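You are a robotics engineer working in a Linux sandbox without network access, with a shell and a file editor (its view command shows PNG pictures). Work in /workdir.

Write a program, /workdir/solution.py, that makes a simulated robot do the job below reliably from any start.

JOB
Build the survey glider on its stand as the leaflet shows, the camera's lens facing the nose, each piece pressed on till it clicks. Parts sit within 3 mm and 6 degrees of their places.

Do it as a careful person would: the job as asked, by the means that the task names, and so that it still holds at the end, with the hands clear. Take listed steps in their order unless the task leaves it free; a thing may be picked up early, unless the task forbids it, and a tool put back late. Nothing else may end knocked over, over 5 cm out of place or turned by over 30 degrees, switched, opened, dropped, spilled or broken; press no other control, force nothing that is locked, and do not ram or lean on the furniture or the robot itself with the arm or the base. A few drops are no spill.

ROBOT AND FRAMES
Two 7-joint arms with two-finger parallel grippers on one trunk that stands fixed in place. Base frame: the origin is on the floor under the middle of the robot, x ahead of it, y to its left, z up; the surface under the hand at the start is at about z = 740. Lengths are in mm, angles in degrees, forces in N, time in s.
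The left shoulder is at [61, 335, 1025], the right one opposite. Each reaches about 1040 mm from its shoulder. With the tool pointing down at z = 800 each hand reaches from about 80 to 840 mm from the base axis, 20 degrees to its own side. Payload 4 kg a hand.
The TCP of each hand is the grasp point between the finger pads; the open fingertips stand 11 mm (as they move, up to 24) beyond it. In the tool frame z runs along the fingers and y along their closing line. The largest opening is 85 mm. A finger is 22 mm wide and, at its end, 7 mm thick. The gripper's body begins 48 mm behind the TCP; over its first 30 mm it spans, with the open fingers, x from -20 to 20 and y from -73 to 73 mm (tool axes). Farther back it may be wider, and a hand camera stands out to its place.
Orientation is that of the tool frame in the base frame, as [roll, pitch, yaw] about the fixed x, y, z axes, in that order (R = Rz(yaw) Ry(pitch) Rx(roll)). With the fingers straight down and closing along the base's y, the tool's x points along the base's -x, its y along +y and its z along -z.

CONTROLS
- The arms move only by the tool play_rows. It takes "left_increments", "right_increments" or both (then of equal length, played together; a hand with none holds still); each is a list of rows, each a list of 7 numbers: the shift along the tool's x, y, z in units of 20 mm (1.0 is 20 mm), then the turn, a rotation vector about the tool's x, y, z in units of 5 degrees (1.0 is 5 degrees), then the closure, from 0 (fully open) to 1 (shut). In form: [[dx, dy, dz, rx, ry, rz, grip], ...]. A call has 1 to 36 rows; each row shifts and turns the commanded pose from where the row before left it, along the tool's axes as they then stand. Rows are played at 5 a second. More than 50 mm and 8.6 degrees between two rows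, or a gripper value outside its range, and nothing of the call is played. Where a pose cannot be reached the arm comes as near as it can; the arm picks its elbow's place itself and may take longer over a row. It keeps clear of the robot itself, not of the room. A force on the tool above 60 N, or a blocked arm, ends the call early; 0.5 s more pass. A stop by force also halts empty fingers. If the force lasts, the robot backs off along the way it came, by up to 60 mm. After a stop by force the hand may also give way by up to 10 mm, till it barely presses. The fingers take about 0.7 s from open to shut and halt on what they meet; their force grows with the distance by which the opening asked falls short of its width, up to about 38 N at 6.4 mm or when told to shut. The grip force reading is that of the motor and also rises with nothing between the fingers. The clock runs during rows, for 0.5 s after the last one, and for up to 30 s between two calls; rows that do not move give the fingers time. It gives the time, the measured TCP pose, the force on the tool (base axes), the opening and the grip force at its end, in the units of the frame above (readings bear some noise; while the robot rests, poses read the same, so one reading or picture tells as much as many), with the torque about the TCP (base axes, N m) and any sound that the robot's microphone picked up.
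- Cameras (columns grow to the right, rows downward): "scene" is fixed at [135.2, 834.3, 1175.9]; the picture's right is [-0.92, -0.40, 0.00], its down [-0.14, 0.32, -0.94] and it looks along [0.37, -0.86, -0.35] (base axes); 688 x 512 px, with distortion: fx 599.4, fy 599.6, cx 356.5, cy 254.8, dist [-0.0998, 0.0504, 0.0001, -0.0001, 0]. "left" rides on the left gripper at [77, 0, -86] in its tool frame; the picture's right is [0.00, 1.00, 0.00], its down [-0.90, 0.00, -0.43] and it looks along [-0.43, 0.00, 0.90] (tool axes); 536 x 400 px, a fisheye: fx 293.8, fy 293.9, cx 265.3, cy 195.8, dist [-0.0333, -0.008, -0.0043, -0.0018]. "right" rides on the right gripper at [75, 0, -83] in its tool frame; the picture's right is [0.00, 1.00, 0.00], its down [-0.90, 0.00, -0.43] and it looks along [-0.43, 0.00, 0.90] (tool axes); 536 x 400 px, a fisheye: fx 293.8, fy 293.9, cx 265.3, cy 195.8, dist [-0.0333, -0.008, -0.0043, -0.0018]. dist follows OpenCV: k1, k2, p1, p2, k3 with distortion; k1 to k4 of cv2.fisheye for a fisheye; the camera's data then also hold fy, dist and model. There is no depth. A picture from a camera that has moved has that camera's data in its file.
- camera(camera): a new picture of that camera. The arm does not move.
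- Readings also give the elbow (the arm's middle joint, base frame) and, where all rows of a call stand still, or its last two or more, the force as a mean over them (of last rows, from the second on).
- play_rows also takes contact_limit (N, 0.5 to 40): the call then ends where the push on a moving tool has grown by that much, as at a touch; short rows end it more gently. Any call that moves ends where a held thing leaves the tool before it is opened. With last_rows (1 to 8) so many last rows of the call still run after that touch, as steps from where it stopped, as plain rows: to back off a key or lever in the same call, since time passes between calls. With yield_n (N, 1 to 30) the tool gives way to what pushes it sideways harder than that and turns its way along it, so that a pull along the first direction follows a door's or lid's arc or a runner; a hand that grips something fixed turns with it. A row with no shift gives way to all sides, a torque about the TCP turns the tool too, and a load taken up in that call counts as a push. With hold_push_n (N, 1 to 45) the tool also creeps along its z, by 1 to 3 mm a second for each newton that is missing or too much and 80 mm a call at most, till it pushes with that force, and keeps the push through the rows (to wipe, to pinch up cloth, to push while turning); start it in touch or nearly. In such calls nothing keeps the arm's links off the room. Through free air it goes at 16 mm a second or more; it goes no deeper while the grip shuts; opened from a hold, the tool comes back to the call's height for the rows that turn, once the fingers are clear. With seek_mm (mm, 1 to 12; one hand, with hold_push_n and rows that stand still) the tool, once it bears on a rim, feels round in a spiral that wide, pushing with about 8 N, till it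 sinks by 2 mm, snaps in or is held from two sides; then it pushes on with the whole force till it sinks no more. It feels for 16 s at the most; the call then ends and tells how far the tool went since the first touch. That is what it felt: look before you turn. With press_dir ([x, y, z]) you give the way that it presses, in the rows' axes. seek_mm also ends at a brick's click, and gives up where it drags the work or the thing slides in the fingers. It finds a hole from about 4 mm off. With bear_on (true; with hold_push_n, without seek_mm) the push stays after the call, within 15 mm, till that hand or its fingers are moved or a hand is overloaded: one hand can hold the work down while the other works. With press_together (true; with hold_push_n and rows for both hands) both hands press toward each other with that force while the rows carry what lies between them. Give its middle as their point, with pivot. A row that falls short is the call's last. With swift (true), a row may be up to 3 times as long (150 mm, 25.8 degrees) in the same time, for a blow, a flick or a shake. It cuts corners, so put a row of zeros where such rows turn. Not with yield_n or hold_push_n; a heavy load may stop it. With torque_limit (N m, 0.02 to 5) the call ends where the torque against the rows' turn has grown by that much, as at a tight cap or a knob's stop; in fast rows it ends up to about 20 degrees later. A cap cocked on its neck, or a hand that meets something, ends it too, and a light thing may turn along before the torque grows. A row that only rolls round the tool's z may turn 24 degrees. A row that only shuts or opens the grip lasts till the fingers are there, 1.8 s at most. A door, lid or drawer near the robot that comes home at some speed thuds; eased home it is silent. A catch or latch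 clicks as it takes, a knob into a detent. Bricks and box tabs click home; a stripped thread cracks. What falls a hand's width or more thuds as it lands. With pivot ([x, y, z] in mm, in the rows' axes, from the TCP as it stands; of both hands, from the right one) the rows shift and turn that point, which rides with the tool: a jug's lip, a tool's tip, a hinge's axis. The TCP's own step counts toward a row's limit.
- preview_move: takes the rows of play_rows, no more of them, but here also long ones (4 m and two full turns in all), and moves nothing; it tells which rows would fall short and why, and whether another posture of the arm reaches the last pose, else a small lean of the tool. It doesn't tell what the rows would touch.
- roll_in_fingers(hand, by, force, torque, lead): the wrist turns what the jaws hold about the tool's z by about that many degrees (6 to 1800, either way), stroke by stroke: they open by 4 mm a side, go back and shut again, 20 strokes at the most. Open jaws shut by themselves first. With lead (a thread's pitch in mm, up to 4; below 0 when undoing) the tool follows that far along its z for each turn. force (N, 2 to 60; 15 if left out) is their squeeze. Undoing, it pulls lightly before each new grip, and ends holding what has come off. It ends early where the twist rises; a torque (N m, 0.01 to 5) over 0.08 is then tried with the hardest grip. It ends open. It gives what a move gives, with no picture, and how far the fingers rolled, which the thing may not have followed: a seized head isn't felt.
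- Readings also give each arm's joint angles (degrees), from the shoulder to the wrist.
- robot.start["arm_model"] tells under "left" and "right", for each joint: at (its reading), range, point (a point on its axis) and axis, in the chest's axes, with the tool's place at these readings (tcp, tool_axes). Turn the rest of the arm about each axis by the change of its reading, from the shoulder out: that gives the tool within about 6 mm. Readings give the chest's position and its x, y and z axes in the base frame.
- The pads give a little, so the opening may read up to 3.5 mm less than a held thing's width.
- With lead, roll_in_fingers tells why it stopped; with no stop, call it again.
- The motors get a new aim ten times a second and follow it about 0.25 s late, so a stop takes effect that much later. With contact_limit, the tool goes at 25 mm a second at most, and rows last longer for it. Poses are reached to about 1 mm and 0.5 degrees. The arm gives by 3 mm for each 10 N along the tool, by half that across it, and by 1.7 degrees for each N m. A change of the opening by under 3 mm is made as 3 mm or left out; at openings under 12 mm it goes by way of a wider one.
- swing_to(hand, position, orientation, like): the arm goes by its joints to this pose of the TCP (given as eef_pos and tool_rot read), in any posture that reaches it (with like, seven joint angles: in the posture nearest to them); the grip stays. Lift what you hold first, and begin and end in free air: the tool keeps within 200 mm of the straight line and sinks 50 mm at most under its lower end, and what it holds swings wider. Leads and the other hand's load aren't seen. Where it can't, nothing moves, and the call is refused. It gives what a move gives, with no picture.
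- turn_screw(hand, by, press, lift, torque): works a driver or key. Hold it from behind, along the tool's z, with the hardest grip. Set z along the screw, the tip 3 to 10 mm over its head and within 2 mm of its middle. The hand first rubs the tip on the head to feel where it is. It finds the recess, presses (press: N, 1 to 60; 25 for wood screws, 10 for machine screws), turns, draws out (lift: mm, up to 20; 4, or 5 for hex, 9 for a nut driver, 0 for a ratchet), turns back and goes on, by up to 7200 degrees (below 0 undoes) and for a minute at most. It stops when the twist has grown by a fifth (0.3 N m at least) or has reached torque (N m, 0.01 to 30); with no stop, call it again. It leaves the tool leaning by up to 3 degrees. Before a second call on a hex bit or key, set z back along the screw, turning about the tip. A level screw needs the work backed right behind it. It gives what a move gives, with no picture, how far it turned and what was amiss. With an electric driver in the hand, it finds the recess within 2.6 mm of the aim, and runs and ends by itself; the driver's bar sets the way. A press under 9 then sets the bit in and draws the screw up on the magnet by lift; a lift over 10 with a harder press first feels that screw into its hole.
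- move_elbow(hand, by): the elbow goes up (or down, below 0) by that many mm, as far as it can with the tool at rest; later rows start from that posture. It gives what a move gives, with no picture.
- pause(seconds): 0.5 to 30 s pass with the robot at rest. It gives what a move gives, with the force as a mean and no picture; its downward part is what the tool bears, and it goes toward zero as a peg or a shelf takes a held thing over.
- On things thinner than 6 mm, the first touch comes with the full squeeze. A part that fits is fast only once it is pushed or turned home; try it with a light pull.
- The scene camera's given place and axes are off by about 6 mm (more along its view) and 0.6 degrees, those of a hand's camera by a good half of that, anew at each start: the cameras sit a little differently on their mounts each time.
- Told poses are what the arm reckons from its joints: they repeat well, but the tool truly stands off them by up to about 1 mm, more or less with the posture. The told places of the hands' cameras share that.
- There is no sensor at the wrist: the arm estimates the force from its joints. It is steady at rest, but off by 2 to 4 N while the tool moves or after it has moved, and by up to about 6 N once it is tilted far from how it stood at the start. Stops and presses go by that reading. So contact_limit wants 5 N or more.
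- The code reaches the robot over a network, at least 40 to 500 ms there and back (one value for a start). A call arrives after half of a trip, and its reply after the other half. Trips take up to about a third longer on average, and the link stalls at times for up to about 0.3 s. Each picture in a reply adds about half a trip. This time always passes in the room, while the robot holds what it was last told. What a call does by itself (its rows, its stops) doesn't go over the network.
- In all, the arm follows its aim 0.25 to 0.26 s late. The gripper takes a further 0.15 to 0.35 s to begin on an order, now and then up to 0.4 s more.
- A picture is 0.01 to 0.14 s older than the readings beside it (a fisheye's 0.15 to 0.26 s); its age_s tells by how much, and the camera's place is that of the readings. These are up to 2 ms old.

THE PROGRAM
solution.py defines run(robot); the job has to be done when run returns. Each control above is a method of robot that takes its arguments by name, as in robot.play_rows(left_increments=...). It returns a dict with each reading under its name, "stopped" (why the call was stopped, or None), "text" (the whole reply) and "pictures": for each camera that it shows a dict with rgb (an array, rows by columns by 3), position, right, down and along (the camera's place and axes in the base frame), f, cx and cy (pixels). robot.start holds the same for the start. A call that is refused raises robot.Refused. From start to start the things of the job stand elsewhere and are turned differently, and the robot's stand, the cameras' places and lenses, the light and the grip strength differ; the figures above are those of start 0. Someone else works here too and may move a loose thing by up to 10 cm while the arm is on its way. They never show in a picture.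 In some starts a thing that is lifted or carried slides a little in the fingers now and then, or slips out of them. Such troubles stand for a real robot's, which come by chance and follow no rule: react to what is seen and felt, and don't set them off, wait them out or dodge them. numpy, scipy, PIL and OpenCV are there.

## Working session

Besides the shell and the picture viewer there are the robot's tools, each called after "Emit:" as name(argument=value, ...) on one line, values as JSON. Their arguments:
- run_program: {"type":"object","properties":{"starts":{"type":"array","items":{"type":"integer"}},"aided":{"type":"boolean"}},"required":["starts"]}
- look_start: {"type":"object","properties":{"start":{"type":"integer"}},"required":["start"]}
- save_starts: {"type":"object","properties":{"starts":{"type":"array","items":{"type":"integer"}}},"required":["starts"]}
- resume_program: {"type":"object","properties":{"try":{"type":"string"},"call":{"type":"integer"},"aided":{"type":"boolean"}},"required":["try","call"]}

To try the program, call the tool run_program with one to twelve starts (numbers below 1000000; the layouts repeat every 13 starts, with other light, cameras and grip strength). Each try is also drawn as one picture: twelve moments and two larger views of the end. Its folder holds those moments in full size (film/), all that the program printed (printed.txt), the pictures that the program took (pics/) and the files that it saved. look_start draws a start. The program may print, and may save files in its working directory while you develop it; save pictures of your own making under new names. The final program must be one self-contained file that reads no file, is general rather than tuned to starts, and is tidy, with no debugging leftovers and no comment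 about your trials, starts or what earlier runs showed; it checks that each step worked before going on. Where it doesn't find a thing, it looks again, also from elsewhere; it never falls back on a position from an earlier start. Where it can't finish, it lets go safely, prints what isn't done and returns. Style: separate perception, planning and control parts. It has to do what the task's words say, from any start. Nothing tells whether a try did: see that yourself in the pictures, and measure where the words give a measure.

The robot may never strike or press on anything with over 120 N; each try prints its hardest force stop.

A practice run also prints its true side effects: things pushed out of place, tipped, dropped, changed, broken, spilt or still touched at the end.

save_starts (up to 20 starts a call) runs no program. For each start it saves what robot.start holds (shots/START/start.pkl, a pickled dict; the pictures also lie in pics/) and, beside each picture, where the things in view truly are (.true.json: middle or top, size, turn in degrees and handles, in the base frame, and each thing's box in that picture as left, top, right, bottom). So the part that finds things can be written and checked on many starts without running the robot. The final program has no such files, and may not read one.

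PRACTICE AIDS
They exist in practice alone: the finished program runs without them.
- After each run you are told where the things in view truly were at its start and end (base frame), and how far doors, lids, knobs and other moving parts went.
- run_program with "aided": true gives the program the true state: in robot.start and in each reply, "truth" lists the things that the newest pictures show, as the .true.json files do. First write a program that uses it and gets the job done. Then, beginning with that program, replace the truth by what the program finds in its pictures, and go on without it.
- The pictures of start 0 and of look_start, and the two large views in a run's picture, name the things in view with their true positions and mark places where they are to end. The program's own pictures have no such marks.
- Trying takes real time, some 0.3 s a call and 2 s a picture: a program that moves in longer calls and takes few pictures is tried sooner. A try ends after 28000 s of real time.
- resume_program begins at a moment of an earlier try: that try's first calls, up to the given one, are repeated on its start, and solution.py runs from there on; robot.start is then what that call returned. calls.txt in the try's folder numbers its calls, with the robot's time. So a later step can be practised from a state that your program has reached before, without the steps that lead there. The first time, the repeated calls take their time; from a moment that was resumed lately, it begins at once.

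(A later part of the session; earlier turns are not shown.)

```bash
cd /workdir && cat src/c2_search.py src/d_arms.py
```

```text
# ======================================================================================================
# Perception: finding things
# ======================================================================================================

LYING_SLACK, STRAY_SLACK = (15, 15, 4, 5, 5, 20), (8, 8, 8, 15, 15, 15)


def calibrate_on_pads(views):
    """Shifts the common mount of one open hand's views till the finger pads stand where the pictures show them."""
    rest = Shape([solid for i, solid in enumerate(fingers(85).solids) if i not in (0, 5)])
    pads = Body(PADS, np.eye(4), (6, 6, 6, 0.01, 0.01, 0.01))
    fit([pads], [view.seen_from(np.eye(4), [(rest, np.eye(4))]) for view in views], reaches=(20, 12, 6, 3, 2))
    for view in views:
        view.mount = shift(-pads.place[:3, 3]) @ view.mount


def calibrate_on_board(board, view_sets):
    """Turns each hand's mount about the pads till all views agree on the board. Gives the board's pose."""
    body = Body(Shape(BOARD.solids + RACK.solids), board, (5, 5, 0.1, 0.01, 0.01, 2))
    fit([body], sum(view_sets, []), reaches=(6, 4, 3),
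        loose=[(views, (0.01, 0.01, 0.01, 0.1, 0.1, 0.1)) for views in view_sets])
    return body.place


def top_view(views, colour, corner, cell, size):
    """A map of the board's plane: for each cell, how much of the views that show it see the colour there (0 to 1)."""
    cells = np.dstack([pixel_grid(size) * cell + corner, np.full(size, BOARD_TOP)])
    total, weight = np.zeros(size), np.full(size, 1e-3)
    for view in views:
        pixels = view.project(cells).astype(np.float32)
        free = view.uncovered([]).astype(np.float32)
        share = cv2.remap(free, pixels, None, cv2.INTER_NEAREST) * unit(view.eye - cells)[..., 2] ** 4
        total, weight = total + share * cv2.remap(view.alike(colour), pixels, None, cv2.INTER_LINEAR), weight + share
    return (total / weight).astype(np.float32)


def find_board(views):
    """The pose of the board, with x pointing away from the robot, or None."""
    corner, cell = np.array([0.0, -800.0]), 5.0
    green, tried = top_view(views, "board", corner, cell, (320, 220)), []
    for yaw in range(-30, 31, 2):
        points = np.dstack([(pixel_grid((201, 141)) - (70, 100)) * cell, np.zeros((201, 141))])
        inside, near = (over_board(points, turn(Z * yaw), margin) for margin in (-4, 25))
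        _, score, _, at = cv2.minMaxLoc(cv2.matchTemplate(green, (2.0 * inside - near).astype(np.float32), cv2.TM_CCORR))
        tried.append((score, shift((*(np.add(at, (70, 100)) * cell + corner), BOARD_TOP)) @ turn(Z * yaw)))
    board = Body(Shape(BOARD.solids + RACK.solids), max(tried, key=lambda entry: entry[0])[1], (30, 30, 0.01, 0.01, 0.01, 10))
    fit([board], views, reaches=(20, 10, 5, 3))
    return board.place if board.support > 0.2 else None


def find_leaflet(views, board):
    """The pose of the leaflet, which leans on its easel behind the board."""
    across, up = np.meshgrid(np.linspace(-1.15, 1.15, 17), np.linspace(-0.15, 1.15, 11))
    points = np.stack([148 * up, 210 * across, 8 + 257 * up], -1).reshape(-1, 3)
    sign = np.where((np.abs(across) < 1) & (up > 0) & (up < 1), 1.0, -1.0).ravel()
    places = [board @ shift((x, y, TABLE_TOP - BOARD_TOP)) @ turn(Z * yaw) for x in range(130, 280, 15)
              for y in range(-210, 211, 20) for yaw in range(-20, 21, 5)]
    points, scores = np.array([apply(place, points) for place in places]), 0.0
    for view in views:
        paper = (cv2.blur(view.alike("white"), (7, 7)) - 0.35) * view.uncovered([])
        seen = cv2.remap(paper, view.project(points).astype(np.float32), None, cv2.INTER_NEAREST)
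        scores = scores + seen @ sign
    leaflet = Body(LEAFLET, places[np.argmax(scores)], (15, 15, 0.01, 0.01, 0.01, 5))
    fit([leaflet], views, reaches=(12, 6, 3))
    return leaflet.place


def beyond_board(points, board, margin=0.0):
    """How far points lie outside the board's outline, once that is widened by a margin; 0 inside."""
    return np.maximum(np.abs(apply(inverse(board), points)[..., :2]) - np.add((150, 390), margin), 0).max(-1)


def over_board(points, board, margin=0.0):
    return beyond_board(points, board, margin) == 0


def ground_level(points, board, margin=0.0):
    return np.where(over_board(points, board, margin), BOARD_TOP, TABLE_TOP)


def disc(size):
    return cv2.getStructuringElement(cv2.MORPH_ELLIPSE, (size, size))


def foot_among(known, part=FOOT):
    return [(part, place) for shape, place in known if shape is STAND.shape]


class ColourMap:
    """Where a view shows a colour, with the beam's holes and rings filled in.

    free masks the pixels in which a piece of that colour would show against the known things.
    """

    def __init__(self, view, colour, known):
        self.view, self.colour = view, colour
        self.alike = cv2.morphologyEx(view.alike(colour), cv2.MORPH_CLOSE, disc(15 if colour == "red" else 3))
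        merging = [(Shape([solid]), place) for shape, place in known for solid in shape.solids
                   if solid.colour == colour or shape is LEAFLET or colour == "dark" and shape is not RACK]
        self.free = view.uncovered(merging)
        if colour == "dark":
            self.add_foot([entry for entry in merging if entry[0].solids != FOOT.solids], foot_among(known, FOOT_TOP))

    def add_foot(self, over, foot):
        """On the stand's dark foot, where nothing lies over it, takes what is darker still for the colour."""
        bare = self.view.uncovered(over) & ~self.view.uncovered(foot, 0)
        if bare.any():
            light = np.log(cv2.GaussianBlur(self.view.rgb, (0, 0), 0.8).max(-1))
            darker = cv2.morphologyEx(ramp(np.median(light[bare]) - light, 0.2, 0.6), cv2.MORPH_CLOSE, disc(7))
            self.alike, self.free = np.where(bare, darker, self.alike), self.free | bare

    def patches(self, board):
        """Each patch of the colour on or near the board, as (how unclear it is, pixels)."""
        view, whole = self.view, self.view.uncovered([], 5)
        mask = cv2.morphologyEx(((self.alike > 0.5) & self.free).astype(np.uint8), cv2.MORPH_OPEN, np.ones((3, 3)))
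        _, labels, stats, _ = cv2.connectedComponentsWithStats(mask)
        for label in np.nonzero(stats[1:, cv2.CC_STAT_AREA] >= 40)[0] + 1:
            pixels = np.argwhere(labels == label)[:, ::-1]
            points = view.ground(pixels, BOARD_TOP + 8)
            pixels = pixels[over_board(points, board @ shift(X * 60), 160) & (unit(view.eye - points)[:, 2] > 0.6)]
            if len(pixels) >= 40:
                spot, cut = view.ground(pixels.mean(0), BOARD_TOP), not whole[pixels[:, 1], pixels[:, 0]].all()
                yield np.linalg.norm(spot - view.eye) + 200 * cut + 200 * (not over_board(spot, board)), pixels


def stencil_of(view, shape, place, zoom):
    """A picture of a shape, positive on it and negative just around it; also the pixel of that picture's corner."""
    polygons = [view.patch(solid, place) * zoom for solid in shape.solids]
    corner = np.floor(np.vstack(polygons).min(0)) - 3
    size = (np.ceil(np.vstack(polygons).max(0)) + 4 - corner).astype(int)
    covered = np.zeros(size[::-1], np.uint8)
    for polygon in polygons:
        cv2.fillConvexPoly(covered, ((polygon - corner) * 8).round().astype(np.int32), 1, shift=3)
    rim = cv2.dilate(covered, np.ones((5, 5), np.uint8)) - covered
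    return (covered - 0.7 * rim).astype(np.float32), corner


def lying_guesses(kind, pixels, source, board):
    """Poses in which a piece that lies on the board or the table would cover a patch of a colour map; best first."""
    view = source.view
    level = float(ground_level(view.ground(pixels.mean(0), BOARD_TOP + 8), board))
    spot = view.ground(pixels.mean(0), level + 8)
    size = kind.shape.radius * view.focal[0] / np.linalg.norm(spot - view.eye)
    if not 0.08 * size ** 2 < len(pixels) < 14 * size ** 2:
        return []
    zoom = min(1.0, 30 / size)
    low, high = (pixels.min(0) - 2 * size - 12) * zoom, (pixels.max(0) + 2 * size + 12) * zoom
    picture = cv2.warpAffine(cv2.GaussianBlur((source.alike - 0.5) * source.free, (0, 0), 0.4 / zoom),
                             np.column_stack([zoom * np.eye(2), -low]), tuple(np.ceil(high - low).astype(int)))
    found = []
    for rank, up in enumerate(kind.ups):
        tried = []
        for yaw in np.linspace(0, 360, 4 * int(np.clip(kind.shape.radius / 5, 6, 18)), endpoint=False):
            place = shift((*spot[:2], level)) @ turn(Z * yaw) @ kind.resting(up)
            stencil, corner = stencil_of(view, kind.shape, place, zoom)
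            if (np.array(stencil.shape) <= picture.shape).all():
                _, score, _, at = cv2.minMaxLoc(cv2.matchTemplate(picture, stencil, cv2.TM_CCORR))
                middle = apply(place, kind.shape.centre)
                moved = view.ground(view.project(middle) + (at + low - corner) / zoom, middle[2])
                tried.append((2 * score / np.abs(stencil).sum(), shift(moved - middle) @ place))
        found += [(score - 0.03 * (rank > 0), place) for score, place in distinct(kind, tried, 2 if rank else 4, 0.3)]
    found.sort(key=lambda entry: -entry[0])
    return [place for score, place in found if score > found[0][0] - 0.15]


def carve(points, maps, known):
    """How far (-2 to 1) some colour maps agree that points lie in a piece of their colour; 0 where none can tell."""
    grid, total, weight = points.reshape(-1, *points.shape[-2:]), 0.0, 1.0
    for each in maps:
        pixels, sight = each.view.project(grid).astype(np.float32), (grid - each.view.eye).reshape(-1, 3)
        free, alike = (cv2.remap(picture.astype(np.float32), pixels, None, cv2.INTER_LINEAR).ravel()
                       for picture in (each.free, each.alike))
        free *= first_hit(each.view.eye, unit(sight), known) > np.linalg.norm(sight, axis=1)
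        total, weight = total + free * (3 * ramp(alike, 0.15, 0.6) - 2), weight + free
    return np.where(points[..., 2] < TABLE_TOP, -2.0, (total / weight).reshape(points.shape[:-1]))


def stray_guesses(kind, pixels, source, maps, known):
    """Poses, at any height and tilt, in which a piece would be on a patch of one colour map and on its colour in all.

    A hundred random poses are each improved by trial and error; the best of them come first.
    """
    sweep = np.array([source.view.ground(pixels[::len(pixels) // 40], height) for height in range(744, 890, 3)])
    agreed = carve(sweep, maps, known) > 0.55
    if agreed.any(0).mean() < 0.4:
        return []
    cloud, reach, cell = sweep[agreed], 1.3 * kind.shape.radius, np.clip(kind.shape.radius / 16, 2, 4)
    low = np.maximum(np.percentile(cloud, 10, axis=0) - reach, (-np.inf, -np.inf, TABLE_TOP - 8))
    high = np.minimum(np.percentile(cloud, 90, axis=0) + reach, (np.inf, np.inf, 900))
    room = carve(np.stack(np.meshgrid(*map(np.arange, low, high, [cell] * 3), indexing="ij"), -1), maps, known)
    random = np.random.default_rng(0)
    points = kind.core - kind.shape.centre
    levers = [np.linalg.norm(cross(points, axis), axis=1).max() for axis in (X, Y, Z)]
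    turns = Rotation.random(12000, random)
    middles = random.choice(cloud, len(turns)) - turns.apply(random.choice(points, len(turns)))
    for spread in (12, 8, 6, 5, 4, 3, 2, 1.5, 1, 0):
        cells = (turns.as_matrix() @ points.T + (middles - low)[..., None]).swapaxes(0, 1) / cell
        scores = map_coordinates(gaussian_filter(room, spread / 3 / cell), cells, order=1, cval=-2).mean(1)
        best = scores.reshape(100, -1).argmax(1) + np.arange(0, len(scores), len(scores) // 100)
        found = [(scores[i], pose(turns[i].as_matrix(), middles[i]) @ shift(-kind.shape.centre)) for i in best]
        noise = random.normal(0, spread, (4000, 6)) * random.random((4000, 1))
        turns = turns[best.repeat(40)] * Rotation.from_rotvec(noise[:, :3] / levers)
        middles = middles[best.repeat(40)] + noise[:, 3:]
    return [place for _, place in distinct(kind, found, 6, max(0.1, scores.max() - 0.15))]


def distinct(kind, scored, count, least):
    """The best few of some (score, pose) that score more than least, leaving out near repeats."""
    kept = []
    for score, place in sorted(scored, key=lambda entry: -entry[0]):
        if score > least and len(kept) < count and not any(similar(kind, place, p) for _, p in kept):
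            kept.append((score, place))
    return kept


def similar(kind, a, b):
    """Whether two poses of a piece differ so little that a fit would lead from one to the other."""
    return any(distance < 10 and twist < 35
               for distance, twist in (apart(a @ twin, b, kind.shape.centre) for twin in kind.twins))


def best_views(views, shape, place, count=4):
    """Those of the views that show a placed shape, nearest first."""
    middle = apply(place, shape.centre)
    showing = [view for view in views if view.shows(view.project(middle), 12)]
    return sorted(showing, key=lambda view: np.linalg.norm(middle - view.eye))[:count]


def refine(kind, place, views, blockers, slack=LYING_SLACK):
    """The fitted body of a piece that lies near a pose."""
    body = Body(kind.shape, place, slack)
    views = best_views(views, kind.shape, place)
    if views:
        fit([body], views, blockers, reaches=(8, 4, 3, 2))
    return body


def end_over_end(kind, place):
    """The pose of a pin with its ends changed over."""
    return place @ turn(Y * 180, kind.shape.centre)


def credit(kind, body):
    """The evidence for a fitted piece, with a bonus if it lies the usual way up."""
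    usual = min(angle(body.place[2, :3] @ twin[:3, :3], kind.ups[0]) for twin in kind.twins) < 45
    return body.evidence + 0.03 * body.seen * usual


def remeasure(kind, place, views, blockers):
    """Like refine, but also tries the poses that a fit can't reach: slid along the piece, or turned to look alike."""
    best = refine(kind, place, views, blockers)
    lengthwise = np.eye(3)[np.ptp(kind.shape.corners, axis=0).argmax()]
    for slide in (10, -10):
        if best.support < 0.7:
            rival = refine(kind, best.place @ shift(slide * lengthwise), views, blockers)
            best = rival if rival.evidence > best.evidence + 3 else best
    rivals = [refine(kind, best.place @ turn(vector, kind.shape.centre), views, blockers) for vector in kind.mix_ups]
    return max([best, *rivals], key=lambda body: credit(kind, body) + 3 * (body is best))


def is_plausible(kind, place, maps, known, board):
    """Whether a piece would be on its colour there, neither floating nor sunk in the ground or in the stand's foot."""
    height = gap(kind.shape, place, [(GROUND, board)])
    return (height > -7 and gap(kind.shape, place, foot_among(known)) > -3.5
            and min(height, gap(kind.shape, place, known)) < 7
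            and carve(apply(place, kind.core)[None], maps, known).mean() > 0.1)


def explain(pixels, source, maps, known, board):
    """The (kind, body) that fits a patch best: lying on the ground or else, given enough views, anywhere. Or None."""
    def best_fits(guesses, slack, count, least):
        fits = [(kind, refine(kind, place, views, known, slack)) for kind in kinds for place in guesses(kind)]
        fits = ((kind, remeasure(kind, body.place, views, known))
                for kind, body in sorted(fits, key=lambda entry: -credit(*entry))[:count + 2] if body.support > least)
        return list(itertools.islice((f for f in fits if is_plausible(f[0], f[1].place, maps, known, board)), count))

    views, kinds = [each.view for each in maps], [kind for kind in KINDS if kind.colour == source.colour]
    found = best_fits(lambda kind: lying_guesses(kind, pixels, source, board), LYING_SLACK, 1, 0.3)
    if len(views) > 3 and kinds != [STAND] and not any(body.support > 0.66 for _, body in found):
        spot = source.view.ground(pixels.mean(0), BOARD_TOP)
        near = heapq.nsmallest(6, maps, key=lambda each: np.linalg.norm(each.view.eye - spot))
        found += best_fits(lambda kind: stray_guesses(kind, pixels, source, near, known), STRAY_SLACK, 3, 0.45)
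    return max(found, key=lambda entry: credit(*entry), default=None)


def discover(wanted, views, known, board):
    """Finds pieces of one colour beside the known (shape, pose); wanted lists a kind for each piece.

    Gives (kind, body): first the sure finds, then doubtful ones that don't overlap these.
    """
    wanted, known, sure, doubtful, tried_spots = list(wanted), list(known), [], [], []
    maps = [ColourMap(view, wanted[0].colour, known) for view in views]
    patches = [(*patch, source) for source in maps for patch in source.patches(board)]
    for _, pixels, source in sorted(patches, key=lambda patch: patch[0]):
        while wanted and len(pixels := pixels[source.free[pixels[:, 1], pixels[:, 0]]]) >= 40:
            spot = source.view.ground(pixels.mean(0), BOARD_TOP + 8)
            if sum(np.linalg.norm(spot - tried_spot) < 15 for tried_spot in tried_spots) >= 2:
                break
            tried_spots.append(spot)
            kind, body = explain(pixels, source, maps, known, board) or (None, None)
            if kind not in wanted:
                break
            if body.support < (0.62 if over_board(body.place[:3, 3], board, 20) else 0.7):
                doubtful += [(kind, body)] * (body.support > 0.42)
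                break
            sure.append((kind, body))
            wanted.remove(kind)
            known.append((kind.shape, body.place))
            for each in maps:
                each.free &= each.view.uncovered(known[-1:])
    for kind, body in sorted(doubtful, key=lambda entry: -entry[1].evidence):
        if kind in wanted and gap(kind.shape, body.place, [(k.shape, b.place) for k, b in sure]) > -3:
            sure.append((kind, body))
            wanted.remove(kind)
    return sure

# ======================================================================================================
# Planning: reach and paths
# ======================================================================================================

SIDE = {"left": 1, "right": -1}
SHOULDER = np.array([61.0, 335.0, 1025.0])
UPPER_ARM, FOREARM, WRIST_TO_TCP = 420.8, 314.3, 309.5
SWIVELS = np.array([5.0, 15, 25, 35, 45])
JOINT_AXES = np.array([-Z, Y, Z, Y, Z, Y, Z])
JOINT_LIMITS = np.array([168.0, 120, 168, 143, 168, 115, 170])
SIDEWAYS_ROOM, ELBOW_SAG = 620.0, 40.0


def other(hand):
    return "left" if hand == "right" else "right"


def signed_angles(a, b, axis):
    return np.degrees(np.arctan2((cross(a, b) * axis).sum(-1), (a * b).sum(-1)))


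@dataclass
class Posture:
    """A way for an arm to hold a pose. The strain is 0 in comfort and over 1 out of reach."""
    joints: np.ndarray
    elbow: np.ndarray
    wrist: np.ndarray
    strain: float


def posture(hand, tool):
    """The easiest posture with the elbow up and a little out. The right arm mirrors the left one."""
    mirror = np.diag([1, SIDE[hand], 1, 1])
    tool = mirror @ tool @ mirror
    wrist = tool[:3, 3] - WRIST_TO_TCP * tool[:3, 2]
    span, line = np.linalg.norm(wrist - SHOULDER), unit(wrist - SHOULDER)
    along = np.clip((UPPER_ARM ** 2 - FOREARM ** 2 + span ** 2) / (2 * span), 0, UPPER_ARM - 0.1)
    up = unit(Z - line * line[2])
    around = np.outer(np.cos(np.radians(SWIVELS)), up) + np.outer(np.sin(np.radians(SWIVELS)), cross(up, line))
    elbows = SHOULDER + along * line + np.sqrt(UPPER_ARM ** 2 - along ** 2) * around
    upper, fore, point = unit(elbows - SHOULDER), unit(wrist - elbows), tool[:3, 2]
    lift, bend, nod = unit(cross(Z, upper)), unit(cross(upper, fore)), unit(cross(fore, point))
    joints = np.column_stack([signed_angles(lift, Y, Z), signed_angles(Z, upper, lift),
                              signed_angles(lift, bend, upper), signed_angles(upper, fore, bend),
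                              signed_angles(bend, nod, fore), signed_angles(fore, point, nod),
                              signed_angles(nod, -tool[:3, 1], point)])
    rise = np.degrees(np.arcsin(line[2]) + np.arccos(along / UPPER_ARM))
    strains = [(np.abs(joints[:, 4]) - 70) / 60, (joints[:, 5] - 95) / 18, (np.abs(SWIVELS - 25) - 10) / 40,
               1 + (np.maximum(elbows[:, 1], wrist[1]) - SIDEWAYS_ROOM) / 50]
    usual = joints[len(SWIVELS) // 2]
    common = max(0, (span - 690) / 41, (330 - span) / 65, (rise - 78) / 20, (32 - usual[5]) / 20, (abs(usual[6]) - 115) / 40)
    strains = np.maximum(np.max(strains, 0), common)
    best = np.argmin(strains + np.abs(SWIVELS - 25) / 1000)
    return Posture(joints[best], apply(mirror, elbows[best]), apply(mirror, wrist), float(strains[best]))


def linkage(joints):
    """The left arm's joint axes, elbow and wrist (with the tool's axes) at some joint angles."""
    rotations = list(itertools.accumulate(Rotation.from_rotvec(JOINT_AXES * np.radians(joints)[:, None]).as_matrix(), np.dot))
    elbow = SHOULDER + UPPER_ARM * rotations[2][:, 2]
    wrist = pose(rotations[6] * [-1, -1, 1], elbow + FOREARM * rotations[4][:, 2])
    return np.einsum("ijk,ik->ij", rotations, JOINT_AXES), elbow, wrist


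def follow(hand, joints, poses):
    """The joint angles after an arm has gone through some poses with the least motion, as its controller does.

    None if it comes near a joint's end, a straight wrist or the side of the room, nearer than it already is.
    """
    def margins(joints, elbow):
        return np.r_[JOINT_LIMITS - np.abs(joints), joints[3] - 12, np.abs(joints[[1, 5]]) - 8, (SIDEWAYS_ROOM + 20 - elbow[1]) / 5,
                     (elbow[2] - SHOULDER[2] - 60) / 5]

    mirror = np.diag([1, SIDE[hand], 1, 1])
    axes, elbow, wrist = linkage(joints)
    least = np.minimum(margins(joints, elbow) - 4, 0)
    for tool in poses:
        levers = wrist[:3, 3] - np.array([SHOULDER] * 3 + [elbow] + [wrist[:3, 3]] * 3)
        slopes = np.vstack([np.radians(cross(axes, levers)).T, axes.T])
        joints = joints + np.linalg.pinv(slopes) @ offset(wrist, mirror @ tool @ mirror @ shift(-Z * WRIST_TO_TCP))
        axes, elbow, wrist = linkage(joints)
        if (margins(joints, elbow) < least).any():
            return None
    return joints


def settled(hand, joints, tool):
    """The joint angles at a pose once a sagging elbow has been lifted; None if the wrist is flipped or wound up."""
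    easiest = posture(hand, tool)
    if joints is None or joints[5] < 0 or np.abs(joints - easiest.joints)[[4, 6]].max() > 100:
        return None
    return easiest.joints if easiest.elbow[2] - linkage(joints)[1][2] > ELBOW_SAG else joints


def home(hand):
    """Where a hand waits, high up on its own side."""
    return frame(SIDE[hand] * X * -1, -Z, (480, 370 * SIDE[hand], 1060))


def swing_and_roll(start, goal, roll_near=0.0):
    """The rotation vector that swings the fingers the short way, and the roll about them that is left to do."""
    swing = unit(cross(start[:3, 2], goal[:3, 2])) * angle(start[:3, 2], goal[:3, 2])
    roll = signed_angles((turn(swing) @ start)[:3, 0], goal[:3, 0], goal[:3, 2])
    return swing, float(roll_near + (roll - roll_near + 180) % 360 - 180)


def between(start, goal, step, step_angle, roll_near=0.0):
    """Poses along a straight line from start to goal; the hand rolls the way round that is nearer to roll_near."""
    swing, roll = swing_and_roll(start, goal, roll_near)
    way = goal[:3, 3] - start[:3, 3]
    count = int(np.ceil(max(np.linalg.norm(way) / step, np.hypot(roll, np.linalg.norm(swing)) / step_angle, 1)))
    return [pose((turn(swing * s) @ start @ turn(Z * roll * s))[:3, :3], start[:3, 3] + way * s)
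            for s in np.arange(count + 1) / count]
```

```bash
cd /workdir && cat src/e_plan.py
```

```text
# ======================================================================================================
# Planning: the scene, and ways through it
# ======================================================================================================

@dataclass(eq=False)
class Piece:
    """A loose piece. It has no place while it is missing or in a hand."""
    kind: Kind
    place: np.ndarray = None


@dataclass
class Hold:
    """A piece in a hand; inside is its pose in the tool frame. A doubtful one is to be put down and looked at anew."""
    hand: str
    piece: Piece
    inside: np.ndarray
    grip: Grip
    passed: bool = False
    doubtful: bool = False


class Scene:
    """What is known of the workplace.

    base is the beam's frame on the stand, and built lists (kind, seat) in that frame; setbacks lists the
    (hand, pose) at which something has failed during the present step.
    """

    def __init__(self, arms):
        self.arms = arms
        self.board = self.leaflet = self.base = self.hold = None
        self.built, self.to_do, self.setbacks = [(STAND, (0, 0, -POST_HEIGHT))], list(STEPS), []
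        self.loose = [Piece(kind) for kind in KINDS if kind is not STAND for _ in range(kind.count)]

    def missing(self):
        return [piece for piece in self.loose if piece.place is None and not (self.hold and self.hold.piece is piece)]

    def locate(self, piece, place):
        """Notes where a piece is. A pin, being round, is taken to be rolled so that its grips come out best."""
        upright = abs(place[2, 2]) > 0.9 and self.base is not None
        rolled = frame(self.base[:3, 1] if upright else Z, place[:3, 2], place[:3, 3])
        piece.place = rolled if piece.kind in (LONG_PIN, SHORT_PIN) else place

    def mark_done(self, step, piece, seat):
        self.to_do.remove(step)
        self.setbacks.clear()
        self.loose.remove(piece)
        self.built.append((step.kind, step.seat))
        if step.kind is BEAM:
            self.base = self.base @ seat

    def wariness(self, hand, tool):
        """The cost of going back to about where this hand has had setbacks."""
        differences = [apart(tool, at) for which, at in self.setbacks if which == hand]
        return sum(2.5 * ramp(distance, 200, 120) * ramp(twist, 35, 5) for distance, twist in differences)

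    def after(self, steps):
        """The scene with the pieces of these steps on the glider."""
        later = copy.copy(self)
        later.built = self.built + [(step.kind, step.seat) for step in steps]
        return later

    def surroundings(self, but=()):
        """The (shape, pose) of all that stands on the table, apart from the glider."""
        return [(RACK, self.board), (LEAFLET, self.leaflet),
                *[(piece.kind.shape, piece.place) for piece in self.loose if piece.place is not None and piece not in but]]

    def glider(self):
        return [] if self.base is None else [(kind.shape, self.base @ shift(seat)) for kind, seat in self.built]

    def things(self, but=()):
        return self.surroundings(but) + self.glider()

    def obstacles(self, but=()):
        return [(GROUND, self.board), *self.things(but)]

    def hand(self, hand, tool=None, opening=None):
        """The (shape, pose) of a hand and of what it holds; as it stands now, unless told otherwise."""
        tool = self.arms.tool(hand) if tool is None else tool
        parts = [(gripper(self.arms.opening(hand) if opening is None else opening), tool)]
        if self.hold and self.hold.hand == hand:
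            parts.append((self.hold.piece.kind.shape, tool @ self.hold.inside))
        return parts


def arms_touch(tools):
    """Whether the two arms come too near each other with the hands at these poses."""
    lines = []
    for hand, tool in tools.items():
        arm = posture(hand, tool)
        joints = SHOULDER * [1, SIDE[hand], 1], arm.elbow, arm.wrist, apply(tool, -190 * Z)
        lines.append(np.vstack([np.linspace(a, b, 7) for a, b in zip(joints, joints[1:])]))
    return np.linalg.norm(lines[0][:, None] - lines[1], axis=2).min() < 140


def routes(scene, hand, goal, opening):
    """Clear ways to a pose, the best first, each as a list of legs (pose, roll).

    A held piece is carried low and over the board, so that it stays on the table if it should fall.
    """
    start, idle = scene.arms.tool(hand), scene.arms.tool(other(hand))
    obstacles = scene.obstacles() + scene.hand(other(hand))
    carrying = bool(scene.hold) and scene.hold.hand == hand

    def room(tool):
        return min(gap(shape, place, obstacles) for shape, place in scene.hand(hand, tool, opening))

    ends = [(tool, min(room(tool), 12) - 1) for tool in (start, goal)]
    crowded = arms_touch({hand: start, other(hand): idle})

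    def passable(tool):
        margin = min(12, *[least + 0.12 * np.linalg.norm(tool[:3, 3] - end[:3, 3]) for end, least in ends])
        near_start = np.linalg.norm(tool[:3, 3] - start[:3, 3]) < 120
        return room(tool) > margin and (crowded and near_start or not arms_touch({hand: tool, other(hand): idle}))

    def length(a, b, roll):
        twist = np.hypot(roll, angle(a[:3, 2], b[:3, 2]))
        height = max(0, (a[2, 3] + b[2, 3]) / 2 - 880)
        astray = max(0, beyond_board(b[:3, 3], scene.board, -50) - beyond_board(a[:3, 3], scene.board, -50))
        return max(np.linalg.norm(a[:3, 3] - b[:3, 3]), 3 * twist) + 80 + carrying * (2 * height + 15 * astray)

    stops = [goal, start, home(hand)]
    for end in (start, goal):
        inward = unit((SHOULDER * [1, SIDE[hand], 0] - end[:3, 3]) * [1, 1, 0])
        stops += [shift(Z * 45) @ end, shift(Z * 100) @ end, end @ shift(-Z * 80), shift(170 * Z + 110 * inward) @ end,
                  *[shift(70 * aside) @ end for aside in (X, -X, Y, -Y)], frame(end[:3, 1], -Z, end[:3, 3] + 50 * Z)]
    ahead = [0] + [length(stop, goal, swing_and_roll(stop, goal)[1]) for stop in stops[1:]]
    queue = [(0.0, 0, 0.0, 1, 1, scene.arms.joints(hand), [])] * bool(passable(goal))
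    reached, order = set(), itertools.count(1)
    while queue:
        _, _, cost, last, here, joints, legs = heapq.heappop(queue)
        if here in reached:
            continue
        if legs:
            poses = between(stops[last], stops[here], 20, 6, legs[-1][1])[1:]
            joints = settled(hand, follow(hand, joints, poses), stops[here])
            if joints is None or not all(map(passable, poses[::-1])):
                continue
        if here == 0:
            yield legs
            continue
        reached.add(here)
        for there in set(range(len(stops))) - reached:
            short = swing_and_roll(stops[here], stops[there])[1]
            for roll in [short] + [short - np.copysign(360, short)] * (abs(short) > 40):
                total, way = cost + length(stops[here], stops[there], roll), legs + [(stops[there], roll)]
                heapq.heappush(queue, (total + ahead[there], next(order), total, here, there, joints, way))


def viewpoints(scene, hand, mount, target, other_eye):
    """Poses from which a hand's camera sees a point from the side, across the other camera's sight; best first."""
    obstacles, busy = scene.obstacles() + scene.hand(other(hand)), scene.arms.tool(other(hand))
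    level, queue = np.array([1.0, 1, 0]), []
    for bearing, slope, distance in itertools.product(range(0, 360, 30), (22, 38), (180, 250)):
        sight = turn(Z * bearing) @ turn(Y * (90 + slope))
        eye = target - distance * sight[:3, 2]
        in_line = abs(unit(sight[:3, 2] * level) @ unit((target - other_eye) * level))
        reaching_over = ramp(SIDE[hand] * (eye - target)[1], 120, -60)
        cost = 0.6 * in_line + reaching_over + distance / 250 + slope / 80
        for roll, nod in itertools.product((0, 180, 70, -70, 125, -125), (8, 22, 36)):
            rotation = (sight @ turn(Z * roll) @ turn(Y * nod))[:3, :3]
            tool = pose(rotation, eye - rotation @ mount[:3, 3])
            arm = posture(hand, tool)
            if arm.strain < 0.8 and abs(arm.wrist[1]) < 560 and arm.wrist[2] > 960:
                effort = 1.5 * arm.strain + abs(nod - 15) / 100 + apart(tool, scene.arms.tool(hand))[1] / 400
                queue.append((cost + effort + scene.wariness(hand, tool), tool))
    marks = target + np.array(list(itertools.product((-8, 8), (-8, 8), (-12, 10))))
    for _, tool in sorted(queue, key=lambda entry: entry[0]):
        shape, eye = gripper(FULL_OPENING), apply(tool, mount[:3, 3])
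        if (apply(tool, shape.corners)[:, 2].min() > BOARD_TOP + 70 and gap(shape, tool, obstacles, 25) > 20
                and not arms_touch({hand: tool, other(hand): busy})
                and hidden(eye, marks, [(fingers(FULL_OPENING), tool), *obstacles]).mean() < 0.3):
            yield tool


def hidden(eye, points, things):
    """Which points something hides from the eye, not counting what lies just around them."""
    return first_hit(eye, unit(points - eye), things) < np.linalg.norm(points - eye, axis=1) - 28


# ======================================================================================================
# Planning: picking, passing, seating and putting down
# ======================================================================================================

PASSING_COST, PUTTING_DOWN_COST, NUDGING_COST = 2.0, 8.0, 14.0
OVERHANGING = (GREEN_WING, RED_WING, TAILPLANE)


@dataclass
class Seating:
    """seat is the piece's pose in the beam's frame."""
    cost: float
    seat: np.ndarray


@dataclass
class Meeting:
    """place is where the piece is held out; grasp is how the other hand takes it."""
    cost: float
    place: np.ndarray
    grasp: Grasp


@dataclass
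class Pick:
    """The hand goes to the tool pose along its fingers, with these at this opening."""
    cost: float
    hand: str
    piece: Piece
    grasp: Grasp
    tool: np.ndarray
    opening: float


def backed_off(tool, opening, things):
    """The nearest pose back along the fingers at which they are clear of all things, as if they were shut too."""
    poses = [tool @ shift(-Z * back) for back in range(30, 101, 10)]
    return next((at for at in poses if all(gap(gripper(o), at, things) > 11 for o in (0, opening))), poses[-1])


def lookout(scene, hand, pick):
    """A pose above a grasp and a little aside, for a first close look."""
    poses = [pick.tool @ shift((0, aside, -back)) for back in (80, 115, 55) for aside in (35, -35, 0)]
    return next((at for at in poses if posture(hand, at).strain < 0.85 and gap(gripper(FULL_OPENING), at, scene.obstacles()) > 12),
                backed_off(pick.tool, FULL_OPENING, scene.things()))


def on_line(tool, goal):
    """Whether a hand has only to go along its fingers to get to a pose."""
    return np.linalg.norm(apply(inverse(goal), tool[:3, 3])[:2]) < 3 and apart(tool, goal)[1] < 4


def gripped(grasp, before):
    """A piece's pose in the tool frame once the pads have squared and centred it, from the pose before."""
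    planned = inverse(grasp.tool)
    tips = apply(grasp.tool, Z * fingertip(grasp.grip.width))
    return shift((apply(before, tips) - apply(planned, tips)) * [1, 0, 1]) @ planned


def nearest_grasp(hold):
    """The grasp that a hold was meant to be."""
    return min((grasp for grasp in hold.piece.kind.grasps if grasp.grip is hold.grip),
               key=lambda grasp: sum(apart(grasp.tool, inverse(hold.inside))))


def cheapest(options):
    return min((option for option in options if option), key=lambda option: option.cost, default=None)


class StepPlanner:
    """Plans for one line of the leaflet, in the scene as it is known now."""

    def __init__(self, scene, step):
        self.scene, self.step, self.kind = scene, step, step.kind
        self.seatings, self.sequels = {}, {}

    def seating(self, hand, inside, width):
        """How a hand that holds the piece like this can press it on, or None."""
        obstacles, found = self.scene.obstacles(), []
        for twin in STAND.twins if self.kind is BEAM else self.kind.twins:
            seat = shift(self.step.seat) @ twin
            tool = self.scene.base @ seat @ inverse(inside)
            lean = angle(tool[:3, 2], -Z)
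            strain = max(posture(hand, shift(Z * height) @ tool).strain for height in (0, self.step.stroke + 25))
            if lean < 35 and strain < 0.92:
                rooms = [min(gap(gripper(opening), shift(Z * height) @ tool, obstacles, 4) for opening in (width, width + 10))
                         for height in (0, 7)]
                if rooms[1] > 0.5:
                    cost = 2 * strain ** 2 + lean / 60 + 1.5 * ramp(rooms[0], 2, -1) + self.scene.wariness(hand, tool)
                    cost += 0.6 * crowding(self.scene, self.scene.base @ seat) if self.kind is BEAM else 0
                    found.append(Seating(cost, seat))
        return cheapest(found)

    def seating_with(self, hand, grasp):
        if (hand, grasp.family) not in self.seatings:
            self.seatings[hand, grasp.family] = self.seating(hand, inverse(grasp.tool), grasp.grip.width)
        return self.seatings[hand, grasp.family]

    def meeting(self, giver, inside, width, near):
        """How a hand that holds the piece like this can pass it to the other one for seating, or None."""
        giving, best = inverse(inside), None
        grips = [(gripper(width), giving), (gripper(width + 12), giving)]
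        options = [(grasp.cost + seating.cost, grasp) for grasp in self.kind.grasps
                   if grasp.grip.use == PRESSING and angle(grasp.tool[:3, 2], giving[:3, 2]) > 65
                   and (seating := self.seating_with(other(giver), grasp))]
        for cost, grasp in sorted(options, key=lambda option: option[0]):
            if best and cost > best.cost - 0.8:
                break
            room = gap(gripper(grasp.grip.width), grasp.tool, grips, 6)
            if room > 2 and (room := gap(gripper(grasp.grip.width + 14), grasp.tool, grips, room)) > 2:
                cost += (6 - room) / 4
                tools, limit = {giver: giving, other(giver): grasp.tool}, best.cost - cost if best else np.inf
                if spot := self.meeting_place(tools, near, limit):
                    best = Meeting(cost + spot[0], spot[1], grasp)
        return best

    def meeting_place(self, tools, near, limit):
        """The (cost, pose) of the piece, low over the board, at which both hands can hold it like this.

        None if there is none that costs less than the limit.
        """
        left, right = tools["left"][:3, 2], tools["right"][:3, 2]
        vee = inverse(frame(right - left, 0.01 * tools["left"][:3, 0] - left - right, self.kind.shape.centre))
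        points = [apply(self.scene.board, (x, y, z)) for x in (-50, 20) for y in (-240, -170, 170, 240) for z in (100, 150, 210)]
        options = [(np.linalg.norm((point - near)[:2]) / 600 + (point[2] - BOARD_TOP - 100) / 100
                    + (abs(swing) + abs(pitch) + abs(roll)) / 200, point, swing, pitch, roll)
                   for point in points for swing in (0, 25, -25, 50, -50) for pitch in (0, 20, 45) for roll in (0, 15, -15)]
        obstacles, best = self.scene.obstacles(), None
        for cost, point, swing, pitch, roll in sorted(options, key=lambda option: option[0]):
            if cost > limit - 0.15:
                break
            place = shift(point) @ turn(Z * swing) @ turn(-Y * pitch) @ turn(X * roll) @ vee
            held, strain = {hand: place @ tool for hand, tool in tools.items()}, 0.0
            for hand, back in itertools.product(SIDE, (0, 70)):
                strain = strain if strain > 0.8 else max(strain, posture(hand, held[hand] @ shift(-Z * back)).strain)
            cost += 2 * strain ** 2 + sum(self.scene.wariness(hand, tool) for hand, tool in held.items())
            if strain > 0.8 or cost > limit or arms_touch(held):
                continue
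            shapes = [(self.kind.shape, place), *[(gripper(50), tool) for tool in held.values()]]
            if all(gap(shape, at, obstacles, 25) > 20 and apply(at, shape.corners)[:, 2].min() > BOARD_TOP + 45
                   for shape, at in shapes):
                best, limit = (cost, place), cost
        return best

    def sequel(self, hand, grasp, near):
        """What it costs to get the piece seated once this hand holds it like this."""
        if (hand, grasp.family) not in self.sequels:
            seating = grasp.grip.use == PRESSING and self.seating_with(hand, grasp)
            meeting = not seating and grasp.grip.use != SHIFTING and self.meeting(hand, inverse(grasp.tool), grasp.grip.width, near)
            self.sequels[hand, grasp.family] = (seating.cost if seating else PASSING_COST + meeting.cost if meeting
                                                else PUTTING_DOWN_COST)
        return self.sequels[hand, grasp.family]

    def pick(self, pieces, hands=tuple(SIDE), limit=np.inf):
        return plan_pick(self.scene, pieces, hands, limit, self.sequel)


def approach(scene, hand, piece, grasp):
    """How a hand can take a lying piece with this grasp, or None.

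    At a cost, the fingers may grip higher up to stay above what lies beside it, or nudge other loose pieces.
    """
    width, planned, itself = grasp.grip.width, piece.place @ grasp.tool, [(piece.kind.shape, piece.place)]
    strain = max(posture(hand, planned @ shift(-Z * back)).strain for back in (0, 60))
    sunk = max(0.0, -gap(gripper(width), planned, [(GROUND, scene.board)]))
    if sunk > 4 or strain > 0.92:
        return None
    fixed, found = [(BOARD_EDGE, scene.board), *scene.things(but=scene.loose)], []
    for rise in (0, 3, 7.5):
        tool = shift(Z * (sunk + rise)) @ planned
        if rise and (any(pick.cost < NUDGING_COST for pick in found)
                     or gap(gripper(width - 1), tool @ shift(-3 * Z), itself) > 0):
            break
        for spare in (16, 9):
            opening = min(width + spare, FULL_OPENING)
            way = [(gripper(opening), tool @ shift(-Z * back)) for back in (0, 20, 45)] + [(gripper(width), tool)]
            if all(gap(shape, at, fixed, 2) > 1 for shape, at in way) and gap(*way[0], itself, 2) > 1:
                room = min(gap(shape, at, scene.things(but=[piece]), 7) for shape, at in way)
                cost = grasp.cost + 2 * strain ** 2 + sunk / 4 + rise / 2 + (spare < 16) / 2
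                cost += scene.wariness(hand, tool) + (7 - room) / 4 + NUDGING_COST * (room < 1.5)
                found += [Pick(cost, hand, piece, grasp, tool, opening)] * (room > -6)
    return cheapest(found)


def way_out(scene, hand):
    """Where to take a piece that has just been gripped so that it comes clear in a straight line; up if it can."""
    tool, things = scene.arms.tool(hand), scene.things()
    back = unit(-tool[:3, 2] * [1, 1, 0])
    ways = [30 * Z, 45 * Z, 60 * Z, *[height * Z + far * back for far in (45, 80) for height in (25, 8)]]
    for way in ways:
        rooms = np.array([[gap(shape, place, things, 5) for shape, place in scene.hand(hand, shift(share * way) @ tool)]
                          for share in np.linspace(0, 1, 7)])
        if (rooms > np.minimum(rooms[0], 2) - 1.5).all() and (rooms[-1] > 4).all():
            return shift(way) @ tool
    return shift(ways[0]) @ tool


def plan_pick(scene, pieces, hands=tuple(SIDE), limit=np.inf, sequel=None):
    """The best way to take one of these pieces, or None; sequel gives the cost of what has to follow a grasp."""
    options, best = [], None
    for piece, grasp in [(piece, grasp) for piece in pieces for grasp in piece.kind.grasps]:
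        tool = piece.place @ grasp.tool
        lean = angle(tool[:3, 2], -Z)
        for hand in hands if lean < 50 else ():
            effort = lean / 40 + 4 * (lean > 36) + max(0, -SIDE[hand] * tool[1, 3]) / 300
            effort += apart(tool, scene.arms.tool(hand))[1] / 400
            least = effort + grasp.cost + 2 * posture(hand, tool).strain ** 2
            least += (PUTTING_DOWN_COST, PASSING_COST, 0)[grasp.grip.use] if sequel else 0
            options.append((least, effort, hand, piece, grasp))
    for least, effort, hand, piece, grasp in sorted(options, key=lambda option: option[0]):
        if least > (best.cost - 0.3 if best else limit):
            break
        if (pick := approach(scene, hand, piece, grasp)) and not (best and pick.cost + effort > best.cost):
            pick.cost += effort + (sequel(hand, grasp, piece.place[:3, 3]) if sequel else 0)
            best = cheapest([best, pick])
    return best if best and best.cost < limit else None


def planner_for(scene, kind):
    return StepPlanner(scene, next(step for step in scene.to_do if step.kind is kind))


@functools.lru_cache(None)
def shadow(step):
    """The room from a seated piece down to the board, in the beam's frame."""
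    corners = step.kind.shape.corners + step.seat
    low, high = corners.min(0), corners.max(0)
    return Shape([Solid(None, box((low[0], high[0]), (low[1], high[1]), (-POST_HEIGHT, high[2])), 6)])


def crowding(scene, base):
    """How much the pieces that are needed after the wings would lie in their shadow, with the beam at this pose."""
    shadows = [(shadow(step), base) for step in STEPS if step.kind in (GREEN_WING, RED_WING)]
    return sum(ramp(gap(piece.kind.shape, piece.place, shadows, 60), 60, 10) for piece in scene.loose
               if piece.place is not None and piece.kind not in (BEAM, LONG_PIN, SHORT_PIN, GREEN_WING))


def overshadowed(scene, step, pieces):
    """One of these pieces that would be hard to take once this step is done, or None."""
    later = scene.after([step])
    for piece in pieces if step.kind in OVERHANGING else ():
        room = gap(piece.kind.shape, piece.place, [(shadow(step), scene.base)], 80)
        if room < 80 and (now := planner_for(scene, piece.kind).pick([piece])):
            if room < 15 or not planner_for(later, piece.kind).pick([piece], limit=now.cost + 1.0):
                return piece
    return None


def blocking(scene, wanted, pieces):
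    """One of these pieces that can be taken, and that keeps the fingers from one of the wanted ones, or None."""
    for target, piece in itertools.product(wanted, pieces):
        if piece is not target and gap(piece.kind.shape, piece.place, [(target.kind.shape, target.place)], 60) < 60:
            without = copy.copy(scene)
            without.loose = [other_piece for other_piece in scene.loose if other_piece is not piece]
            if plan_pick(without, [target], limit=NUDGING_COST) and plan_pick(scene, [piece], limit=NUDGING_COST):
                return piece
    return None


def plan_put_down(scene):
    """A free place on the board for the held piece, if possible one from which it can be used in its turn; or None."""
    hold, kind, here = scene.hold, scene.hold.piece.kind, scene.arms.tool(scene.hold.hand)
    step = planner_for(scene, kind).step
    planner = StepPlanner(scene.after(scene.to_do[:scene.to_do.index(step)]), step)
    shadows = [(shadow(earlier), scene.base) for earlier in STEPS[:STEPS.index(step)] if earlier.kind in OVERHANGING]
    rest = kind.resting(kind.way_up(-inverse(hold.inside)[:3, 2]))
    places = [scene.board @ shift((x, y, 0)) @ turn(Z * yaw) @ rest
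              for x in range(-120, 121, 30) for y in range(-345, 346, 30) for yaw in range(0, 360, 30)]
    things, found = scene.things(), []
    for place in sorted(places, key=lambda place: np.dot(apart(place @ inverse(hold.inside), here), (1, 0.5))):
        tool = place @ inverse(hold.inside)
        if (over_board(apply(place, kind.shape.corners), scene.board, -12).all()
                and (room := gap(kind.shape, place, things, 22)) > 12 and posture(hold.hand, tool).strain < 0.7
                and gap(gripper(hold.grip.width + 16), tool, things) > 8):
            shade = 20 - gap(kind.shape, place, shadows, 20)
            pick = shade < 15 and planner.pick([Piece(kind, place)])
            cost = (pick.cost if pick else 2 * NUDGING_COST) + (22 - room + shade) / 5
            found.append((cost + 2 * scene.wariness(hold.hand, tool), place))
            if found[-1][0] < PASSING_COST + 2.5 or len(found) > 150:
                break
    return min(found, key=lambda entry: entry[0])[1] if found else None
```

```bash
cd /workdir && cat src/f_control.py
```

```text
# ======================================================================================================
# Control: the arms and the cameras
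# ======================================================================================================

PRESS_FORCE = 35.0


class Mishap(Exception):
    """Something did not go as planned; the step can be tried again."""


class Slip(Mishap):
    """The held piece has left the fingers."""


class Rig:
    """Moves the two arms and keeps their latest readings."""

    def __init__(self, robot):
        self.robot, self.reading, self.sounds = robot, robot.start, []
        self.aim = {hand: self.tool(hand) for hand in SIDE}
        self.closure = dict.fromkeys(SIDE, 0.0)

    def tool(self, hand):
        rotation = Rotation.from_euler("xyz", self.reading[f"{hand}_tool_rot"], degrees=True)
        return pose(rotation.as_matrix(), self.reading[f"{hand}_eef_pos"])

    def opening(self, hand):
        return float(self.reading[f"{hand}_grip_width"])

    def joints(self, hand):
        return np.array(self.reading[f"{hand}_joint angles"])

    def call(self, control, **arguments):
        """Uses one of the robot's controls; keeps the readings, and the sounds of pieces snapping on or popping off."""
        try:
            self.reading = getattr(self.robot, control)(**arguments)
        except self.robot.Refused as refusal:
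            raise Mishap(f"the robot refuses: {refusal}") from refusal
        self.sounds += re.findall("snap|pop", " ".join(re.findall("heard:.*", self.reading["text"])))

    def rows(self, hand, poses):
        steps = [inverse(a) @ b for a, b in zip(poses, poses[1:])]
        return [[*map(float, step[:3, 3] / 20), *map(float, turn_between(np.eye(4), step) / 5), self.closure[hand]]
                for step in steps]

    def still(self, hand, count):
        return [[0.0] * 6 + [self.closure[hand]] for _ in range(count)]

    def play(self, hand, rows, **options):
        """Plays rows, and tells whether all of them ran."""
        for first in range(0, len(rows), 36):
            self.call("play_rows", **{f"{hand}_increments": rows[first:first + 36]}, **options)
            if self.reading["stopped"] or "out of reach" in self.reading["text"]:
                self.aim[hand] = self.tool(hand)
                if "left the tool" in (self.reading["stopped"] or ""):
                    raise Slip("the piece has slipped out of the fingers")
                return False
        return True

    def can_go(self, hand, legs):
        """Asks the robot whether the hand can follow some legs (pose, roll)."""
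        for step in (40, 80, 160, 320):
            poses = [self.aim[hand]]
            for goal, roll in legs:
                poses += between(poses[-1], goal, step, step / 5, roll)[1:]
            if len(poses) <= 37:
                break
        try:
            return "fall short" not in self.robot.preview_move(**{f"{hand}_increments": self.rows(hand, poses)})["text"]
        except self.robot.Refused:
            return False

    def move(self, hand, goal, step=40.0, roll=0.0, **options):
        """Goes straight to a pose, rolling by about that much, and tells whether it got there."""
        for roll_near in (roll, 0.0):
            poses = between(self.aim[hand], goal, step, min(8.0, step / 3), roll_near)
            ran = self.play(hand, self.rows(hand, poses) + self.still(hand, 2), **options)
            tool = self.tool(hand)
            distance, twist = apart(tool, goal)
            arrived = distance < 4 and twist < 3
            self.aim[hand] = between(goal, tool, distance / 1.9 + 1e-6, 90)[1] if ran and arrived else tool
            if arrived or not ran or distance > 15:
                break
        return arrived

    def swing(self, hand, goal):
        """Goes by the joints to a pose in free air, in the easiest posture, and tells whether it got there."""
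        orientation = Rotation.from_matrix(goal[:3, :3]).as_euler("xyz", degrees=True)
        with contextlib.suppress(Mishap):
            self.call("swing_to", hand=hand, position=goal[:3, 3].tolist(), orientation=orientation.tolist(),
                      like=posture(hand, goal).joints.tolist())
        self.aim[hand] = self.tool(hand)
        return apart(self.tool(hand), goal)[0] < 10

    def lift_elbow(self, hand):
        """Brings an elbow that has sagged to the side back up, away from the room."""
        sag = posture(hand, self.tool(hand)).elbow[2] - self.reading[f"{hand}_elbow"][2]
        if sag > ELBOW_SAG:
            with contextlib.suppress(Mishap):
                self.call("move_elbow", hand=hand, by=float(sag))

    def order_opening(self, hand, opening):
        """Has the fingers go to an opening during the next rows; 0 grips with the whole force."""
        self.closure[hand] = float(np.clip(1 - opening / FULL_OPENING, 0, 1))

    def set_opening(self, hand, opening):
        """Waits for the fingers to get to an opening; a second time if a stop by force has halted them."""
        self.order_opening(hand, opening)
        if not self.play(hand, self.still(hand, 3)):
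            self.play(hand, self.still(hand, 5))

    def feel_in(self, hand, seek):
        """Goes down, feels round that far for the hole and presses."""
        down = (-Z @ self.tool(hand)[:3, :3]).tolist()
        self.play(hand, self.still(hand, 5), hold_push_n=PRESS_FORCE, seek_mm=seek, press_dir=down)
        self.play(hand, self.still(hand, 1))
        self.aim[hand] = self.tool(hand)

    def push_down(self, hand, depth):
        """Goes down by about that much, till the push is firm."""
        way = between(self.aim[hand], shift(-Z * (depth + 32)) @ self.aim[hand], max(2, (depth + 32) / 35), 5)
        if self.play(hand, self.rows(hand, way), contact_limit=40):
            self.aim[hand] = way[-1]
            self.move(hand, self.tool(hand), 10)


class Eyes:
    """Takes views with the hand cameras, and keeps what is known of these."""

    def __init__(self, rig):
        self.rig = rig
        self.told = {hand: inverse(rig.tool(hand)) @ self.camera(rig.reading["pictures"][hand]) for hand in SIDE}
        self.mount, self.green = dict(self.told), dict.fromkeys(SIDE, BOARD_GREEN)

    @staticmethod
    def camera(picture):
        return frame(picture["down"], picture["along"], picture["position"])

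    def view(self, hand, picture=None):
        rig = self.rig
        picture = picture or rig.robot.camera(camera=hand)["pictures"][hand]
        green = board_colour(picture["rgb"])
        self.green[hand] = self.green[hand] if green is None else green
        hands = [(fingers(rig.opening(hand)), rig.tool(hand)), (gripper(rig.opening(other(hand))), rig.tool(other(hand)))]
        return View(picture, self.camera(picture) @ inverse(self.told[hand]), self.mount[hand], self.green[hand], hands)

    def calibrate(self, views):
        """Finds the true mounts from each hand's views, taken with open fingers. Gives the board's pose, or None."""
        for hand in SIDE:
            calibrate_on_pads(views[hand])
        board = find_board(views["left"] + views["right"])
        if board is not None:
            board = calibrate_on_board(board, list(views.values()))
            self.mount = {hand: views[hand][0].mount for hand in SIDE}
        return board
```

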